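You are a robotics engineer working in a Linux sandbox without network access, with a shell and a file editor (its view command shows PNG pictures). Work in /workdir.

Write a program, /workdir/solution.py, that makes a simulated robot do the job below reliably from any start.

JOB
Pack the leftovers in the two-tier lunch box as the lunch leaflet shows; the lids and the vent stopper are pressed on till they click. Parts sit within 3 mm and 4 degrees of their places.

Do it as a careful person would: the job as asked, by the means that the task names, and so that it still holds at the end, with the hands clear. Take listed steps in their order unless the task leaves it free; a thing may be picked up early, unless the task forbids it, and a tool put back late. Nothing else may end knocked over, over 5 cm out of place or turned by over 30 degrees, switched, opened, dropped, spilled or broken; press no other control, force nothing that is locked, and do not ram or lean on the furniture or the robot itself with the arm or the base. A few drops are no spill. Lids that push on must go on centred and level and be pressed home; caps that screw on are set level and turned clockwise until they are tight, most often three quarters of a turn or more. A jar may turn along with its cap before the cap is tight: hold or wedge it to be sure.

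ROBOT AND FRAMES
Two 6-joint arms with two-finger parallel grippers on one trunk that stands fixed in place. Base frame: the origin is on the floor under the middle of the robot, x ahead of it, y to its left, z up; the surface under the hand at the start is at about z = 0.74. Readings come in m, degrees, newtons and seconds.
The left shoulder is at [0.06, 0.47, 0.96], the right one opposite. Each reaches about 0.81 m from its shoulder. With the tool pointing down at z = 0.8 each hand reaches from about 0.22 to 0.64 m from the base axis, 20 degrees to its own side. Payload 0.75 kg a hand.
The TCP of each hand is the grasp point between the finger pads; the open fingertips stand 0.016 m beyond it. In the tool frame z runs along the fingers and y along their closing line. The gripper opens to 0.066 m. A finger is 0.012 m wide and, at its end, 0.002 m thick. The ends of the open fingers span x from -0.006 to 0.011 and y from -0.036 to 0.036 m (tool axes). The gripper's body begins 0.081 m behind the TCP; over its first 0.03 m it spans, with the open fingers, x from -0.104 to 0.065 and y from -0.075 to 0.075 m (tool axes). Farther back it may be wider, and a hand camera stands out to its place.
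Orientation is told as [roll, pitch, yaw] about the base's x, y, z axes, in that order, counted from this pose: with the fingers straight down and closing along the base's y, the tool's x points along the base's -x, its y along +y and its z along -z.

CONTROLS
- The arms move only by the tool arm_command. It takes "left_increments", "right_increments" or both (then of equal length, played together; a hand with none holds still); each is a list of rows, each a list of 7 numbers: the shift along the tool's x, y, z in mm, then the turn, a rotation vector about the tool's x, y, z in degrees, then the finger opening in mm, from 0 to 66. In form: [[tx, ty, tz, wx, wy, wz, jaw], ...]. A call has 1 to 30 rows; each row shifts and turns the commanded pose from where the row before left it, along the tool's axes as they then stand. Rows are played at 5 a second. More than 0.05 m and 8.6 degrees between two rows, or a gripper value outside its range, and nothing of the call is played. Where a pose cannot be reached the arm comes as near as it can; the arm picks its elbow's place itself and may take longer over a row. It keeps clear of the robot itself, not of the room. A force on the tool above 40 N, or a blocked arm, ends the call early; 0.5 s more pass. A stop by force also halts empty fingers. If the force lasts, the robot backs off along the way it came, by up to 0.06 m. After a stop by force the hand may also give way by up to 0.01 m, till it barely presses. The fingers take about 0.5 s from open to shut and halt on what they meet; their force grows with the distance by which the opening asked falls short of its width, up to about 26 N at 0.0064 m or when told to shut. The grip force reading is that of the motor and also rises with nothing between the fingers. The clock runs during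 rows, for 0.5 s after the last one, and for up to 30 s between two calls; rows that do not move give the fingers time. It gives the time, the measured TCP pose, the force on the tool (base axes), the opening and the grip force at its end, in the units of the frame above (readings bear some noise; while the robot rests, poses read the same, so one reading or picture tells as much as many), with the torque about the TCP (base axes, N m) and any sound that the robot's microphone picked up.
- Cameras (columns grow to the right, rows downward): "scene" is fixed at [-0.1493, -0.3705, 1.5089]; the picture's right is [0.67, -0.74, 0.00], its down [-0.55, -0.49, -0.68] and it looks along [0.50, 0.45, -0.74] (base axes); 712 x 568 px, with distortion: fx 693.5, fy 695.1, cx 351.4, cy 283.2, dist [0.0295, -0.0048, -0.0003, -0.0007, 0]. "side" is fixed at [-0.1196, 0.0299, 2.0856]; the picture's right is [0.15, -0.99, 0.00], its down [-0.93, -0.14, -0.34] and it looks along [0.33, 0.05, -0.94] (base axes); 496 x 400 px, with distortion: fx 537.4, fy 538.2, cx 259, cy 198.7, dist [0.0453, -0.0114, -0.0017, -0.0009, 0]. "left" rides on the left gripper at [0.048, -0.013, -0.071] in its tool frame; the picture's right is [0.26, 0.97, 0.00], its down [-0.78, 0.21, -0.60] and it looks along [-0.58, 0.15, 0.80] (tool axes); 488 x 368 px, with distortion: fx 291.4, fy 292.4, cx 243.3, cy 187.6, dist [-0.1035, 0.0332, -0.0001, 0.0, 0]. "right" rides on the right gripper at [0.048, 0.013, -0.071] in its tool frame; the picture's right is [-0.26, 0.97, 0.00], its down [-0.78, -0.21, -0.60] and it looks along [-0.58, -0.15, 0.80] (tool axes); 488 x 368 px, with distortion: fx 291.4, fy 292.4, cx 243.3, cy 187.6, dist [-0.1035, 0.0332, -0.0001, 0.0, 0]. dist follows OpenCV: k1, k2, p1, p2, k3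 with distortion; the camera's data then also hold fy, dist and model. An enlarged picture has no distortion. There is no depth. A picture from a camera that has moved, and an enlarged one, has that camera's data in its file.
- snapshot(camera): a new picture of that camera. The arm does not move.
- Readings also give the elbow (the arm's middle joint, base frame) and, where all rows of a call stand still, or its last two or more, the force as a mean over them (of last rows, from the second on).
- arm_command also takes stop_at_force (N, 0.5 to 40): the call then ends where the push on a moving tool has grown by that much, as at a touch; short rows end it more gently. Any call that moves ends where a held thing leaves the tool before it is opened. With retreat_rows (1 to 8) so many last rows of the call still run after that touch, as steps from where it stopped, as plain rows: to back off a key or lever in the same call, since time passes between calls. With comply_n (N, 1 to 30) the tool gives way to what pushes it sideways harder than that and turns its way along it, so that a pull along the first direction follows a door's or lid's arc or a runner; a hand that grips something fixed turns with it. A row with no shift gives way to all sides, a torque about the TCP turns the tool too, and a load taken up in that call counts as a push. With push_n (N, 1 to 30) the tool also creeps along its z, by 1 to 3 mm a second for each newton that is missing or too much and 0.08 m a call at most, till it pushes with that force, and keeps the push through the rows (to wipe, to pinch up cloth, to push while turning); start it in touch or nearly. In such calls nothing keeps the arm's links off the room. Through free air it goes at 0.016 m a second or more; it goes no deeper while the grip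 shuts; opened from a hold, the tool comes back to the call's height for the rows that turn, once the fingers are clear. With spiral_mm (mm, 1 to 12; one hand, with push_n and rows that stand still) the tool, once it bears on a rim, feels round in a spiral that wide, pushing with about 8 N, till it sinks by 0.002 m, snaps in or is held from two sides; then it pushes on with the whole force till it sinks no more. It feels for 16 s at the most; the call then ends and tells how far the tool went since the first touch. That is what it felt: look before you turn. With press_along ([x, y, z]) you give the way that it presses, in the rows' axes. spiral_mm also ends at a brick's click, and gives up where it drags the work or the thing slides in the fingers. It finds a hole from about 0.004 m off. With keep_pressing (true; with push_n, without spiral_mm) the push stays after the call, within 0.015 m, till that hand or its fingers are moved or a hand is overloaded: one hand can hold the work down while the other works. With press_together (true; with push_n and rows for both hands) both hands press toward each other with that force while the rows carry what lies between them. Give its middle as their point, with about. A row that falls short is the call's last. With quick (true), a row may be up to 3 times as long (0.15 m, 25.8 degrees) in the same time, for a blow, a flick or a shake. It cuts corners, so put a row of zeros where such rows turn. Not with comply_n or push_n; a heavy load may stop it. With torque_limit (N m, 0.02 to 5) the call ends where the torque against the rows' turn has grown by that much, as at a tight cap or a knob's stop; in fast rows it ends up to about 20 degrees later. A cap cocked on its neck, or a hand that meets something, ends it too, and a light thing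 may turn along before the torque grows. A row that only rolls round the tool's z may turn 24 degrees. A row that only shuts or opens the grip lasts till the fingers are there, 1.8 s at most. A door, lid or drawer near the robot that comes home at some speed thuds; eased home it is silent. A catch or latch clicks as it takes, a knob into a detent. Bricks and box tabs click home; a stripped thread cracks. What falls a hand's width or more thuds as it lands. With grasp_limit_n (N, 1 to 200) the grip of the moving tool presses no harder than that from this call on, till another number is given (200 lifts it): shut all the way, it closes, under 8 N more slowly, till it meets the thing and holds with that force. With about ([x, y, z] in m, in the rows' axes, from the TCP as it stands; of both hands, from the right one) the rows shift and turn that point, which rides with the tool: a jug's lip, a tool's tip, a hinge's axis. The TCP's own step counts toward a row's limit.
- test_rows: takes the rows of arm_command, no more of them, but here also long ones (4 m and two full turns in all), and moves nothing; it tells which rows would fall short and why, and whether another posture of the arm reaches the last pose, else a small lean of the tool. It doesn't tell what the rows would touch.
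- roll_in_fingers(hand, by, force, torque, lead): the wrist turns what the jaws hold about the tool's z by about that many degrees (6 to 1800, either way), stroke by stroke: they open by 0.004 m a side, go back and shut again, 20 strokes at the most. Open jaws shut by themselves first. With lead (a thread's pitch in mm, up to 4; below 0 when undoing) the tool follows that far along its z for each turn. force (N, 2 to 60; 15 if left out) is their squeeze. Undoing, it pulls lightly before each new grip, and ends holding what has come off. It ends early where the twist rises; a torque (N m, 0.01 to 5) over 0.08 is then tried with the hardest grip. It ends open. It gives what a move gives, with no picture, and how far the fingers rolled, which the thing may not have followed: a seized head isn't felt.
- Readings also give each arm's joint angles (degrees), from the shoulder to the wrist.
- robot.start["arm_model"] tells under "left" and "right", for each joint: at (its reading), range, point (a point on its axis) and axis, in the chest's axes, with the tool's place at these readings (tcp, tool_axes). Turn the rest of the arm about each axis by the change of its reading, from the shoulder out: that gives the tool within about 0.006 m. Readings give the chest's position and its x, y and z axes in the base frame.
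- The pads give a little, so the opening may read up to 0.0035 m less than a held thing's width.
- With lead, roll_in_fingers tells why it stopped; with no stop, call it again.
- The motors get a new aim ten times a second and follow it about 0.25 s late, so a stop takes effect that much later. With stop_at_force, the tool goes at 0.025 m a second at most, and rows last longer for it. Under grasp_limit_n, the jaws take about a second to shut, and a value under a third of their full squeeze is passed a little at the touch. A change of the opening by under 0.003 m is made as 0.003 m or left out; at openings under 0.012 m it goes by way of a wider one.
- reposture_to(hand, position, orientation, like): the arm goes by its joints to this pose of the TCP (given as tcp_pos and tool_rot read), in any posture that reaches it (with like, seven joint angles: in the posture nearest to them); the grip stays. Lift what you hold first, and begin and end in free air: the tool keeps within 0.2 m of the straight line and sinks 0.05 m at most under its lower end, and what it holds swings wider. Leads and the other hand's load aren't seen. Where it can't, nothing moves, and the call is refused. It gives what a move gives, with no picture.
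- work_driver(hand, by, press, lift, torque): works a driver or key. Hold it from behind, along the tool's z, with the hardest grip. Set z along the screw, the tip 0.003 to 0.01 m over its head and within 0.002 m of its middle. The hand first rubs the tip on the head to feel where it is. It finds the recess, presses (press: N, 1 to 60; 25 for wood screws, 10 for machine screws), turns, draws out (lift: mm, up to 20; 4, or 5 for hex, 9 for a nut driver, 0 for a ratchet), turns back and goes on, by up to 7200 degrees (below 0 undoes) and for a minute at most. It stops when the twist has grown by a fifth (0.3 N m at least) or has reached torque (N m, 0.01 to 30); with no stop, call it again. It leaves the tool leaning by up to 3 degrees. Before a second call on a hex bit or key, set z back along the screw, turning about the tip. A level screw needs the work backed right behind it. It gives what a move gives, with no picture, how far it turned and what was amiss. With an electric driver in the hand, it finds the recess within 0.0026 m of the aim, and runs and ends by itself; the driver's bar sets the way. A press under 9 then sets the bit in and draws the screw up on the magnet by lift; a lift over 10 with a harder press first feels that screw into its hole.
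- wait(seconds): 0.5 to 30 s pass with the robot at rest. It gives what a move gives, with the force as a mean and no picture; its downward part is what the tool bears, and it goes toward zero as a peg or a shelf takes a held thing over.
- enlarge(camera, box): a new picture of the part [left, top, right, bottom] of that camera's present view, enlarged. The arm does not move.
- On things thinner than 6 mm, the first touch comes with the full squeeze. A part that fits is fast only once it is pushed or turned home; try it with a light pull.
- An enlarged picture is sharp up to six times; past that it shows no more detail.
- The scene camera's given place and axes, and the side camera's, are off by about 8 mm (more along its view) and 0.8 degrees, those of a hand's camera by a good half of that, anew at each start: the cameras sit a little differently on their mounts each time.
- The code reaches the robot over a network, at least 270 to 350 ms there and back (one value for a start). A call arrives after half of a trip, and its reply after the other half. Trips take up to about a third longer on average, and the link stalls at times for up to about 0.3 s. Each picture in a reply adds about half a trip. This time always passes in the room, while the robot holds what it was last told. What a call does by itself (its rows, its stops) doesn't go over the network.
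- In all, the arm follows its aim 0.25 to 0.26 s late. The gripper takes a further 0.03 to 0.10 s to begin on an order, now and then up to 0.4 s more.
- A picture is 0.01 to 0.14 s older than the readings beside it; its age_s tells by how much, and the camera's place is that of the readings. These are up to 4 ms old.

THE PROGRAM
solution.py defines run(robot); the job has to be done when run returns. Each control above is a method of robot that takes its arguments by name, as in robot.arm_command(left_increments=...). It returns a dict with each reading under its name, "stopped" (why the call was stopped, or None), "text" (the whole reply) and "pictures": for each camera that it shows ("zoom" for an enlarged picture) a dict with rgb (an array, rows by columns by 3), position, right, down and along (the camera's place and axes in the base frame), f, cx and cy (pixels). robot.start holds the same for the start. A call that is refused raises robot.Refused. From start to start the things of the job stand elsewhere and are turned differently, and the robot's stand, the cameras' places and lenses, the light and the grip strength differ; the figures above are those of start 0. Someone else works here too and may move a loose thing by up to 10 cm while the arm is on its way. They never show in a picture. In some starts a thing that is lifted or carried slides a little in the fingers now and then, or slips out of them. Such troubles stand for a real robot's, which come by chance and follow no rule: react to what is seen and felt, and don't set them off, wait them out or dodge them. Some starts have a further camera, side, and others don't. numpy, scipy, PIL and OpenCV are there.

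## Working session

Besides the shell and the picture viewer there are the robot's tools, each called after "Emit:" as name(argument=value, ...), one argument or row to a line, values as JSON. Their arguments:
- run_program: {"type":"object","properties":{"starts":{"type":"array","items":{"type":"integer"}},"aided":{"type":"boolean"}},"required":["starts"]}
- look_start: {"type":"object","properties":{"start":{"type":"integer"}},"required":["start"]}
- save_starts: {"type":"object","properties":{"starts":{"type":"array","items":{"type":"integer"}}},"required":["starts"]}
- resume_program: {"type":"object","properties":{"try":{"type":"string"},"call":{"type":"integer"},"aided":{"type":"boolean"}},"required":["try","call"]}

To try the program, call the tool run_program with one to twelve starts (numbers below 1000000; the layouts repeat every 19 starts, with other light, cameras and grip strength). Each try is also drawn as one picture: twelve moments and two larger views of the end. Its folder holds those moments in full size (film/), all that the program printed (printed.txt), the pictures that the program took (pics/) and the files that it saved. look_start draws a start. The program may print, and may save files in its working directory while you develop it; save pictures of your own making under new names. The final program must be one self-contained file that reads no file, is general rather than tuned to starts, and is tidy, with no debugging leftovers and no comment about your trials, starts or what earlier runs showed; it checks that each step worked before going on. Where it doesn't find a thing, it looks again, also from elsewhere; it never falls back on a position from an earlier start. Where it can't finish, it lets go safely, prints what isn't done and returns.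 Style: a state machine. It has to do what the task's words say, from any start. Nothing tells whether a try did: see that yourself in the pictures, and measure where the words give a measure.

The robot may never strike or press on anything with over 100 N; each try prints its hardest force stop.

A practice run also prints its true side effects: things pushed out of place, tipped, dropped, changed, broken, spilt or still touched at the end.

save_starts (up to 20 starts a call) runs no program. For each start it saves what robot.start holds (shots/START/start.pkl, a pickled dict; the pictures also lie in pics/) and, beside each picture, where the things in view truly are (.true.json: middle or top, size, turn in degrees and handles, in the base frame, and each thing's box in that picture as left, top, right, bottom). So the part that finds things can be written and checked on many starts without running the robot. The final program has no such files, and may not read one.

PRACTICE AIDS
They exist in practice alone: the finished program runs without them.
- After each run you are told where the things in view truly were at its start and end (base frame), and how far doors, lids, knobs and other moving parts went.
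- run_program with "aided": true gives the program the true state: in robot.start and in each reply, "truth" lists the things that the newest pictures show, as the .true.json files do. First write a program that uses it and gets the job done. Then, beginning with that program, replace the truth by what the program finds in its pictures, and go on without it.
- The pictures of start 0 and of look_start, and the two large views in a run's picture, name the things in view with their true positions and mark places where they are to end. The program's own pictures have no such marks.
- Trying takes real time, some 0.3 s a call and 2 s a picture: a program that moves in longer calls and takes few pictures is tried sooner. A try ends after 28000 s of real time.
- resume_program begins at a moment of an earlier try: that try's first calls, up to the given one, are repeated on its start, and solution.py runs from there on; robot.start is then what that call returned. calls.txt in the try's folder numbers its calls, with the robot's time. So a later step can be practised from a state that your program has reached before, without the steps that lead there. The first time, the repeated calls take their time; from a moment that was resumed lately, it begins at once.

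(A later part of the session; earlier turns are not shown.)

```bash
cd /workdir && wc -l src/*.py dev/*.py && ls runs | tail -8
```

```text
   96 src/10_geometry.py
  282 src/20_arm.py
  164 src/30_shapes.py
  332 src/40_vision.py
   65 src/50_survey.py
  117 src/55_scene.py
  184 src/60_planning.py
   57 src/70_eyes.py
  287 src/80_job.py
    3 dev/a1.py
   33 dev/e1.py
   32 dev/e2.py
   32 dev/e3.py
   18 dev/e4.py
   62 dev/e5.py
   13 dev/e6.py
   63 dev/j.py
   20 dev/rec.py
 1860 total
013_start9
014_start0
014_start2
014_start3
015_start2
016_start7
017_start16
017_start7
```

```bash
cd /workdir && cat src/80_job.py
```

```text
# ---------------------------------------------------------------- the job

class Step:
    """One part of the leaflet: a kind of thing and its place in the box, in mm from the middle of the underside.

    The long side of the box runs along x, and row 1 is the one farther from the robot. A part that sits on
    another follows it by the share snug.
    """

    def __init__(self, kind, x, row, z, yaw=0, on=None, snug=0.0, clicks=None):
        self.kind, self.x, self.row, self.z, self.yaw = kind, x * MM, row, z * MM, yaw * DEG
        self.on, self.snug, self.clicks = on, snug, clicks


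ROWS = (1, -1)
STEPS = [
    Step(DIVIDER, 0, 0, 4, 90),
    *(Step(CHICKEN, -51, row, 4) for row in ROWS),
    *(Step(SPINACH, -51, row, 26, on=CHICKEN, snug=0.5) for row in ROWS),
    *(Step(RICE, 51, row, 4) for row in ROWS),
    Step(UPPER_TIER, 0, 0, 48),
    Step(DIVIDER, 0, 0, 56.5, 90),
    *(Step(POT, -51, row, 56.5) for row in ROWS),
    *(Step(POT_LID, -51, row, 73.5, on=POT, snug=1.0, clicks=(11, 0)) for row in ROWS),
    *(Step(CUP, 51, row, 56.5) for row in ROWS),
    *(Step(PLUM, 51, row, 57.7, on=CUP, snug=0.5) for row in ROWS),
    Step(BOX_LID, 0, 0, 93, on=UPPER_TIER, snug=1.0, clicks=(12, 27)),
    Step(STOPPER, 0, 0, 122, on=BOX_LID, snug=1.0, clicks=(19, 0)),
]

# Tool poses from which the table is surveyed: x, y, z, yaw and pitch.
OUTLOOKS = {
    "right": [(0.38, -0.26, 1.06, 0, 20), (0.33, -0.12, 1.06, 0, 15), (0.30, -0.04, 0.98, 90, 10),
              (0.30, -0.08, 0.92, 30, 5), (0.38, -0.08, 0.97, -90, 10), (0.46, -0.20, 1.02, -165, 15),
              (0.46, -0.20, 0.96, -10, 5)],
    "left": [(0.33, 0.08, 1.04, -60, 15), (0.30, 0.03, 0.97, -90, 10), (0.34, 0.04, 0.92, -60, 0),
             (0.34, 0.20, 1.06, 0, 15), (0.45, 0.20, 1.02, -165, 15), (0.38, 0.42, 1.06, 0, 20),
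             (0.38, 0.26, 0.97, 90, 10), (0.42, 0.52, 0.96, -60, 10)],
}
HIGHER = 55 * MM  # from the last view of a thing up to the first one


def tool_pose(x, y, z, yaw, pitch):
    return pose((x, y, z), tool_rotation(yaw * DEG, pitch * DEG))


def parking(arm):
    return tool_pose(0.30, 0.42 * arm.outward, 1.0, -35 * arm.outward, 5)


class GiveUp(Exception):
    """The job cannot be taken further."""


class Job:
    """The state machine. Each state is a method that returns the next state."""

    def __init__(self, robot):
        self.robot, self.scene = robot, Scene()
        self.arms = [Arm(robot, "right"), Arm(robot, "left")]
        self.planner, self.eyes = Planner(self.scene, self.arms), Eyes(robot, self.scene)
        self.todo, self.box, self.far_row = list(STEPS), None, 1
        self.thing = self.leg = self.previewed = None
        self.last_seen = None

    # -- helpers

    @property
    def step(self):
        return self.todo[0]

    def nominal_goal(self):
        return self.box.pose @ flat_pose(self.step.x, self.step.row * self.far_row * 31 * MM, self.step.z, self.step.yaw)

    def base(self):
        """The packed thing that the present step's part sits on, or None."""
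        return min((thing for thing in self.scene.packed() if thing.kind is self.step.on),
                   key=lambda thing: norm((thing.pose - self.nominal_goal())[:2, 3]), default=None)

    def goal(self):
        goal, base = self.nominal_goal(), self.base()
        return shifted(goal, self.step.snug * (base.pose - goal)[:3, 3] * (1, 1, 0)) if base else goal

    def destination(self):
        """Where the thing of the present leg is to stand."""
        return self.goal() @ self.leg.place if self.leg.last else self.leg.place

    def travel(self, arm, target):
        for other in self.arms:
            if other is not arm and norm((other.tool - parking(other))[:3, 3]) > 60 * MM:
                self.arm = other
                other.follow(self.planner.way(other, parking(other)))
        self.arm = arm
        arm.follow(self.planner.way(arm, target))

    def withdraw(self):
        """Takes the fingers away from what they touched, up to where they can open wide."""
        self.arm.move(self.planner.stand_off(self.arm.tool), step=9 * MM)
        self.arm.fingers(WIDE_OPEN, 1, grasp_limit_n=FIRM)

    def lose(self, thing):
        self.scene.things.remove(thing)
        self.last_seen = thing.middle
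        return self.search

    # -- states

    def survey(self):
        for arm in self.arms:
            arm.reposture(raised(parking(arm), 0.1))
        views = []
        for arm in self.arms:
            pictures = []
            for outlook in OUTLOOKS[arm.side]:
                arm.move(tool_pose(*outlook), step=45 * MM)
                pictures.append(self.eyes.picture(arm))
                views.append(View(arm, pictures[-1], self.scene.things))
            arm.move(parking(arm), step=45 * MM)
            arm.balance = white_balance(pictures)
            calibrate_mount(arm, pictures)
        for view in views:
            view.hide_fingers()
        rough_calibration(views)
        self.scene.take_stock(views, DISTINCT, 0.3)
        self.scene.register(views, (20, 12, 8, 4))
        self.scene.take_stock(views, INVENTORY)
        self.scene.register(views, (5, 3, 3))
        for arm in self.arms:
            arm.surveyed = arm.error
        if self.scene.lacking():
            raise GiveUp("not found")
        self.box = self.scene.all_of(LOWER_TIER)[0]
        self.box.packed = True
        nearest = min((arm.shoulder - self.box.middle for arm in self.arms), key=norm)
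        if self.box.pose[:3, 0] @ nearest > 0:
            self.box.pose = self.box.pose @ flat_pose(0, 0, 0, np.pi)
        self.far_row = -np.sign(self.box.pose[:3, 1] @ nearest)
        return self.choose

    def choose(self):
        if not self.todo:
            return self.finish
        loose = [thing for thing in self.scene.all_of(self.step.kind) if not thing.packed]
        self.thing = min(loose, key=lambda thing: norm(thing.middle - self.goal()[:3, 3]))
        return self.lose(self.thing) if self.step.kind is STOPPER else self.plan

    def search(self):
        """Looks round the place where the present step's thing was last."""
        kind, middle = self.step.kind, self.last_seen
        arm = min((arm for arm in self.arms if not arm.load), key=lambda arm: norm(arm.shoulder - middle))
        ground = np.r_[middle[:2], TABLE_MIDDLE[2]]
        heading = np.arctan2(*(middle - arm.shoulder)[1::-1])
        self.eyes.begin(arm)
        for turned in (0, 70 * DEG, -70 * DEG):
            tool = pose(rotation=tool_rotation(heading + turned, 5 * DEG))
            sight = apply(tool @ arm.mount, (0, -0.25, 1) * np.array(0.22 + kind.size[0] / 2))
            self.travel(arm, shifted(tool, ground - sight))
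            self.eyes.look()
        for quality, thing in self.scene.locate(kind, self.eyes.views, ground, 0.16):
            if quality > 0.55:
                self.thing = thing
                self.scene.things.append(thing)
                self.scene.set_on_ground(thing)
                return self.plan
        raise GiveUp("lost")

    def plan(self):
        bed = [self.base()] if self.step.on is CUP else []
        self.leg = self.planner.plan(self.thing, self.goal(), bed)
        if self.leg is None:
            raise GiveUp("no way")
        if not self.leg.last:
            return self.approach
        self.leg.place = inverse(self.goal()) @ self.leg.place
        return self.preview

    def preview(self):
        """Looks at the goal with the empty hand, in the posture in which the thing will be brought."""
        arm, grip = self.leg.arm, self.leg.grip
        self.eyes.begin(arm)
        low = self.planner.hover(self.destination() @ grip, WIDE_OPEN, apply(inverse(grip), self.thing.kind.bulk))
        self.travel(arm, backed(low, HIGHER))
        self.eyes.look()
        arm.move(low)
        self.eyes.look()
        self.previewed = arm.error
        return self.approach

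    def approach(self):
        arm, thing = self.leg.arm, self.thing
        self.eyes.begin(arm, unsure=thing, doubt=leeway(4, 0.7, 5))
        self.travel(arm, backed(self.planner.stand_off(thing.pose @ self.leg.twin @ self.leg.grip), HIGHER))
        self.eyes.look()
        if self.eyes.shows(thing) is False:
            return self.lose(thing)
        arm.move(self.planner.stand_off(thing.pose @ self.leg.twin @ self.leg.grip))
        self.eyes.look()
        return self.grasp if self.eyes.shows(thing) else self.lose(thing)

    def grasp(self):
        arm, thing, hold = self.arm, self.thing, self.thing.kind.hold
        tool = thing.pose @ self.leg.twin @ self.leg.grip
        arm.fingers(self.leg.opening, 1)
        arm.move(backed(tool, 22 * MM), step=15 * MM)
        arm.settle(backed(tool, 22 * MM), 1.2 * MM, 3)
        arm.move(tool, step=8 * MM)
        arm.settle(tool, 0.7 * MM, 4)
        arm.fingers(0.0, 2, grasp_limit_n=hold.squeeze)
        self.scene.things.remove(thing)
        self.scene.carried.append(thing)
        arm.load, arm.held = thing, inverse(self.leg.grip)
        arm.move(self.planner.hover(arm.tool, hold.width, arm.load_points), step=12 * MM)
        return self.carry

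    def carry(self):
        arm = self.arm
        self.eyes.begin(arm, self.previewed if self.leg.last else None)
        self.travel(arm, backed(self.over_destination(), HIGHER))
        self.eyes.look()
        arm.move(self.over_destination())
        self.eyes.look()
        return self.set_down

    def over_destination(self):
        return self.planner.hover(self.destination() @ inverse(self.arm.held), self.arm.gap, self.arm.load_points)

    def set_down(self):
        arm = self.arm
        tool = self.destination() @ inverse(arm.held)
        entry = raised(self.over_destination(), -9 * MM)
        arm.move(entry, step=10 * MM)
        arm.settle(entry, 0.5 * MM)
        arm.move(raised(tool, 2 * MM), step=8 * MM)
        arm.settle(raised(tool, 2 * MM), 0.7 * MM, 3)
        arm.move(raised(tool, -0.7 * MM))
        return self.release

    def release(self):
        arm, thing = self.arm, self.thing
        thing.pose = self.destination()
        arm.fingers(max(release_opening(thing.kind.hold), arm.gap + RELEASE), 2)
        arm.load = None
        self.scene.carried.remove(thing)
        self.scene.things.append(thing)
        self.withdraw()
        return self.check if self.leg.last else self.plan

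    def check(self):
        arm, thing = self.arm, self.thing
        self.eyes.begin(arm, arm.error, thing, leeway(3, 2, 4, thing.kind.hold.sway / DEG))
        self.eyes.look()
        arm.move(backed(arm.tool, HIGHER))
        self.eyes.look()
        return self.press if self.step.clicks else self.tick_off

    def press(self):
        arm, thing = self.arm, self.thing
        height, opening = self.step.clicks
        tool = pose(rotation=(self.destination() @ self.leg.grip)[:3, :3])
        touch = TIP - (5 * MM * np.clip(tool[2, 0] / 0.08, -1, 1), 0, 0)
        tool = shifted(tool, apply(thing.pose, height * MM * UP) - apply(tool, touch))
        arm.move(backed(tool, 40 * MM))
        arm.fingers(opening * MM, 1)
        arm.move(raised(tool, 4 * MM), step=12 * MM)
        arm.settle(raised(tool, 4 * MM), 0.7 * MM, 3)
        arm.move(tool)
        for force in (4, 9, 14, 19, 24, 28, 32):
            arm.push(arm.joints_for(raised(tool, (arm.tool - tool)[2, 3]), arm.q), [force - 2, force, force])
        arm.push(arm.q, [20, 10, 0])
        self.withdraw()
        return self.recheck

    def recheck(self):
        self.check()
        return self.tick_off

    def tick_off(self):
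        self.thing.packed = True
        self.todo.pop(0)
        return self.choose

    def finish(self):
        for arm in self.arms:
            self.travel(arm, parking(arm))
```

```bash
cd /workdir && cat src/10_geometry.py src/20_arm.py
```

```text
"""Packs the two-tier lunch box in the order of the lunch leaflet."""
from functools import cached_property
from itertools import product

import cv2
import numpy as np
from scipy import ndimage
from scipy.spatial.transform import Rotation

MM = 0.001
DEG = np.pi / 180
TABLE_Z = 0.74
UP = np.array([0.0, 0.0, 1.0])
TOOL_DOWN = np.diag([-1.0, 1.0, -1.0])


# ---------------------------------------------------------------- geometry

def turn(rotvec):
    return cv2.Rodrigues(np.asarray(rotvec, float))[0]


def rotvec_of(rotation):
    return Rotation.from_matrix(rotation).as_rotvec()


def pose(position=(0, 0, 0), rotation=None):
    out = np.eye(4)
    out[:3, 3] = position
    if rotation is not None:
        out[:3, :3] = rotation
    return out


def flat_pose(x, y, z, yaw=0.0):
    return pose((x, y, z), turn(UP * yaw))


def small_pose(twist):
    return pose(twist[:3], turn(twist[3:6]))


def inverse(a):
    return pose(-a[:3, :3].T @ a[:3, 3], a[:3, :3].T)


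def apply(a, points):
    return np.asarray(points) @ a[:3, :3].T + a[:3, 3]


def shifted(a, offset):
    return pose(a[:3, 3] + offset, a[:3, :3])


def raised(a, height):
    return shifted(a, UP * height)


def blend(a, b, share):
    spin = rotvec_of(b[:3, :3] @ a[:3, :3].T)
    return pose(a[:3, 3] + share * (b[:3, 3] - a[:3, 3]), turn(spin * share) @ a[:3, :3])


def difference(a, b):
    """Shift and turn, in base axes, that lead from pose a to pose b."""
    return np.r_[b[:3, 3] - a[:3, 3], rotvec_of(b[:3, :3] @ a[:3, :3].T)]


def yaw_of(a):
    return np.arctan2(a[1, 0], a[0, 0])


def tilt_of(a):
    return np.arccos(min(1.0, abs(a[2, 2])))


def wrap(angle, period=2 * np.pi):
    return (angle + period / 2) % period - period / 2


def nearest_rotation(matrix):
    u, _, vt = np.linalg.svd(matrix)
    return u @ vt


def norm(vector):
    return float(np.linalg.norm(vector))


def tool_rotation(yaw=0.0, pitch=0.0, roll=0.0):
    """Fingers down, leaned by roll and pitch, then turned about the vertical."""
    return Rotation.from_euler("xyz", [roll, pitch, yaw]).as_matrix() @ TOOL_DOWN


def angles_of(rotation):
    return Rotation.from_matrix(rotation @ TOOL_DOWN).as_euler("xyz", degrees=True)


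# ---------------------------------------------------------------- arms

WIDE_OPEN = 66 * MM


class Interrupted(Exception):
    """A move ended before its last row."""


class OutOfReach(Exception):
    """The arm cannot follow a line."""


class Arm:
    """One arm: its kinematics, the errors of its readings and the play of its joints.

    Poses are true poses in the base frame, that is, corrected by the calibration.
    """

    JOINTS = [0, 1, 3, 4, 5, 6]
    LINK_MASSES = (0.8, 0.3, 0.4, 0.15, 0.6)
    LEVERS = np.array([0.5, 0.5, 0.35, 0.2, 0.2, 0.06])
    # A joint rests at its command less the sag, give or take the play. Both grow with its load (per N m).
    SAG = np.radians([[0.0, -1.39, -0.34, 0.0, 0.0, 0.0], [0.0, -0.175, -0.11, -0.5, -0.5, 0.0]])
    PLAY = np.radians([[0.12, 1.12, 0.46, 0.16, 0.27, 0.16], [0.0, 0.095, 0.06, 0.0, 0.0, 0.0]])
    WRIST, SPAN = 0.2, 0.597  # from the wrist to the TCP, and from the shoulder to the wrist at most
    # Spread of the calibration: joint zeros, sag per N m, camera shift, camera turn.
    ERROR_SPREAD = np.r_[[2.5 * DEG] * 6, 0.15 * DEG, 0.2 * DEG, 1.0 * DEG, 1.0 * DEG,
                         3 * MM, 3 * MM, 8 * MM, [0.5 * DEG] * 3]
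    LOCAL_SPREAD = np.r_[0.2, 0.2, 0.25, 0.35, 0.35, 0.35, np.zeros(10)] * DEG

    def __init__(self, robot, side):
        self.robot, self.side = robot, side
        start = robot.start
        model = start["arm_model"][side]
        chest = np.array(start["chest position"])
        self.zero = np.radians(model["at"])[self.JOINTS]
        self.limits = np.radians(model["range"])[self.JOINTS]
        self.points = np.array(model["point"])[self.JOINTS] + chest
        axes = np.array(model["axis"])[self.JOINTS]
        self.axes = axes / np.linalg.norm(axes, axis=1)[:, None]
        self.home = pose(np.array(model["tcp"]) + chest, nearest_rotation(np.array(model["tool_axes"]).T))
        self.shoulder = self.points[1]
        self.error, self.expected, self.spread = np.zeros(16), np.zeros(16), self.ERROR_SPREAD.copy()
        # What each joint has lately needed beyond its usual lead, moving down (row 0) and up (row 1).
        self.trim = np.zeros((2, 6))
        self.jaw = WIDE_OPEN
        self.balance = np.ones(3, np.float32)
        self.take(start)
        self.mount = inverse(self.read) @ camera_pose(start["pictures"][side])
        self.command = self.read
        self.outward = np.sign(self.shoulder[1])
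        self.surveyed = self.error
        self.load, self.held = None, None  # the thing in the fingers, and its pose in the tool frame

    # -- kinematics

    def chain(self, q):
        """Tool pose, and a point and the direction of each joint's axis."""
        frame = np.eye(4)
        points, axes = np.empty((6, 3)), np.empty((6, 3))
        for i in range(6):
            points[i] = apply(frame, self.points[i])
            axes[i] = frame[:3, :3] @ self.axes[i]
            spin = turn(self.axes[i] * (q[i] - self.zero[i]))
            frame = frame @ pose(self.points[i] - spin @ self.points[i], spin)
        return frame @ self.home, points, axes

    def jacobian(self, q):
        tool, points, axes = self.chain(q)
        return tool, np.vstack([np.cross(axes, tool[:3, 3] - points).T, axes.T])

    def solve(self, target, seed):
        """Joint angles near seed for a tool pose, or None where there are none."""
        q = np.array(seed, float)
        for _ in range(40):
            tool, jacobian = self.jacobian(q)
            miss = difference(tool, target)
            if np.abs(miss).max() < 1e-6:
                return q
            step = np.linalg.solve(jacobian.T @ jacobian + 1e-7 * np.eye(6), jacobian.T @ miss)
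            q += step * min(1.0, 0.4 / np.abs(step).max())
        return None

    def gravity(self, q):
        """Torque of the arm's weight on the shoulder, elbow, forearm and wrist."""
        tool, points, axes = self.chain(q)
        centres = np.vstack([(points[1:5] + points[2:6]) / 2, apply(tool, (-0.01, 0, -0.11))])
        weights = -9.81 * np.outer(self.LINK_MASSES, UP)
        torque = [np.cross(centres[j - 1:] - points[j], weights[j - 1:]).sum(0) @ axes[j] for j in range(1, 5)]
        return np.array(torque) - (7.0, 3.3, 0.0, 0.0)

    @staticmethod
    def joint_error(error, gravity):
        return error[:6] + np.r_[0.0, error[6:10] * gravity, 0.0]

    def true_tool(self, q):
        return self.chain(q + self.joint_error(self.error, self.gravity(q)))[0]

    def true_camera(self, q, gravity, error):
        return self.chain(q + self.joint_error(error, gravity))[0] @ self.mount @ small_pose(error[10:])

    def camera_levers(self, q, gravity):
        """How the camera shifts and turns with each part of the calibration."""
        camera, points, axes = self.chain(q + self.joint_error(self.error, gravity))
        camera = camera @ self.mount @ small_pose(self.error[10:])
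        joints = np.vstack([np.cross(axes, camera[:3, 3] - points).T, axes.T])
        return np.hstack([joints, joints[:, 1:5] * gravity, np.kron(np.eye(2), camera[:3, :3])])

    def joints_for(self, target, seed):
        """Readings at which the tool truly has the pose target, or None."""
        q = self.solve(target, seed)
        return None if q is None else q - self.joint_error(self.error, self.gravity(q))

    def take(self, reply):
        side = self.side
        self.read = pose(reply[side + "_tcp_pos"], tool_rotation(*np.radians(reply[side + "_tool_rot"])[::-1]))
        angles = np.radians(reply[side + "_joint angles"])[self.JOINTS]
        solved = self.solve(self.read, angles)
        self.q = solved if solved is not None and np.abs(solved - angles).max() < 2 * DEG else angles
        self.gap = reply[side + "_finger_gap"]
        self.force = np.array(reply[side + "_ft_force"])
        self.text = reply["text"]

    @property
    def tool(self):
        return self.true_tool(self.q)

    @property
    def holding(self):
        width = self.load.kind.hold.width
        return max(0.3 * width, width - 8 * MM) < self.gap < width + 6 * MM

    @property
    def load_points(self):
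        return apply(self.held, self.load.kind.bulk) if self.load else None

    # -- moving

    def rows_to(self, commands, jaw):
        """Rows that lead through commanded poses, and the pose in which they end."""
        rows, last = [], self.command
        for command in commands:
            step = inverse(last) @ command
            shift, spin = np.round(step[:3, 3] / MM, 1), np.round(rotvec_of(step[:3, :3]) / DEG, 2)
            rows.append([*shift.tolist(), *spin.tolist(), round(float(np.clip(jaw / MM, 0, 66)), 1)])
            last = last @ pose(shift * MM, turn(spin * DEG))
        return {self.side + "_increments": rows}, last

    def play(self, commands, **options):
        """Plays a list of commanded poses, one row each."""
        for first in range(0, len(commands), 30):
            rows, self.command = self.rows_to(commands[first:first + 30], self.jaw)
            reply = self.robot.arm_command(**rows, **options)
            self.take(reply)
            if reply["stopped"]:
                raise Interrupted(reply["stopped"])

    def aim_for(self, q, sense=np.zeros(6), torque=0.0):
        """Commanded joints that take the arm to q, each joint coming up (1), down (-1) or resting (0)."""
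        load = np.r_[0.0, self.gravity(q), 0.0] - torque
        sag, play = self.SAG[0] + self.SAG[1] * load, self.PLAY[0] + self.PLAY[1] * load
        return q + sag + sense * play + np.select([sense < 0, sense > 0], self.trim, self.trim.mean(0))

    def follow(self, path, still=0.15 * MM, **options):
        """Moves through joint readings, leading each joint across its play, and slackens at the end."""
        before, aims = self.q, []
        sense = np.zeros(6)
        for q in path:
            moving = np.abs(q - before) * self.LEVERS > still
            sense = np.where(moving, np.sign(q - before), sense)
            before = np.where(moving, q, before)
            aims.append(self.aim_for(q, sense))
        aims += [aims[-1], aims[-1], self.aim_for(path[-1])]
        commands, last = [], self.command
        for aim in aims:
            command = self.chain(aim)[0]
            gap = difference(last, command)
            parts = int(max(norm(gap[:3]) / 0.048, norm(gap[3:]) / (8.3 * DEG))) + 1
            commands += [blend(last, command, (i + 1) / parts) for i in range(parts)]
            last = command
        self.play(commands, **options)
        led = np.array([sense < 0, sense > 0])
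        self.trim = np.clip(self.trim + 0.4 * led * (path[-1] - self.q), -0.35 * DEG, 0.35 * DEG)

    def within_limits(self, q):
        return bool(np.all((q > self.limits[:, 0] + 3 * DEG) & (q < self.limits[:, 1] - 3 * DEG)) and q[4] > 8 * DEG)

    def within_reach(self, target):
        """A pose, drawn in toward the shoulder if it lies too far out."""
        wrist = apply(target, -self.WRIST * UP) - self.shoulder
        share = np.sqrt(max(self.SPAN ** 2 - wrist[2] ** 2, 0.01)) / norm(wrist[:2])
        return shifted(target, min(0.0, share - 1) * wrist * (1, 1, 0))

    def stretch(self, start, target, q, step):
        """Joint readings along a straight line, or None where the arm cannot follow it."""
        gap = difference(start, target)
        count = int(max(norm(gap[:3]) / step, norm(gap[3:]) / (7.5 * DEG))) + 1
        path = []
        for share in np.arange(1, count + 1) / count:
            q = self.joints_for(self.within_reach(blend(start, target, share)), q)
            if q is None or not self.within_limits(q):
                return None
            path.append(q)
        return path

    def line(self, targets, step):
        """Joint readings through targets; turns the long way round where the wrist needs it."""
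        path, here = [self.q], self.tool
        for target in targets:
            part = self.stretch(here, target, path[-1], step)
            if part is None:
                middle = blend(here, target, 0.5)
                middle[:3, :3] = turn(UP * np.pi) @ middle[:3, :3]
                first = self.stretch(here, middle, path[-1], step)
                second = first and self.stretch(middle, target, first[-1], step)
                if not second:
                    raise OutOfReach()
                part = first + second
            path += part
            here = target
        if norm((path[-1] - path[-2]) * self.LEVERS) > 8 * MM:
            path.insert(-1, 0.25 * path[-2] + 0.75 * path[-1])
        return path[1:]

    def reaches(self, target, opening):
        """Whether the arm can come down to a pose, also by the robot's own word where its body is near."""
        try:
            path = self.line([raised(target, 80 * MM), target], 60 * MM)
        except OutOfReach:
            return False
        if target[0, 3] > 0.31:
            return True
        path = path[::-(len(path) // 8 + 1)][::-1]
        rows, _ = self.rows_to([self.chain(self.aim_for(q))[0] for q in path], opening)
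        return f"{len(path)} (row" not in self.robot.test_rows(**rows)["text"]

    def move(self, *targets, step=30 * MM, **options):
        self.trim *= 0.6
        self.follow(self.line(targets, step), **options)

    def settle(self, target, tolerance=0.6 * MM, tries=5):
        """Corrects what friction has left of the error; returns the rest of it."""
        goal = self.joints_for(target, self.q)
        for attempt in range(tries + 1):
            miss = difference(self.tool, target)
            size = max(norm(miss[:2]), 0.7 * abs(miss[2]), 0.06 * norm(miss[3:]))
            if size < tolerance * (1 + 0.15 * attempt) or attempt == tries:
                return size
            self.follow([goal], still=0.6 * tolerance)

    def push(self, q, forces):
        """Presses straight down from the posture q with one force after the other, by leading each joint."""
        levers = -self.jacobian(q)[1][2]
        self.play([self.chain(self.aim_for(q, np.tanh(levers / 0.03) * (force > 0), levers * force))[0]
                   for force in forces])

    def reposture(self, target):
        """Moves by the joints; this also makes the commanded pose known again."""
        q = self.joints_for(target, self.q)
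        command = self.chain(self.aim_for(q))[0]
        position, angles = np.round(command[:3, 3], 4), np.round(angles_of(command[:3, :3]), 1)
        self.take(self.robot.reposture_to(hand=self.side, position=position.tolist(), orientation=angles.tolist(),
                                          like=np.insert(q / DEG, 2, 0.0).tolist()))
        self.command = pose(position, tool_rotation(*np.radians(angles)[::-1]))

    def regain(self, rise):
        """Goes straight up after a move that was cut short, and takes up the commanded pose again."""
        self.command = self.read
        self.play([raised(self.read, rise * share) for share in np.arange(1, 7) / 6])
        self.reposture(self.tool)

    def fingers(self, opening, rows=2, **options):
        self.jaw = opening
        self.play([self.command] * rows, **options)


def camera_pose(picture):
    axes = np.column_stack([picture["right"], picture["down"], picture["along"]])
    return pose(picture["position"], nearest_rotation(axes))
```

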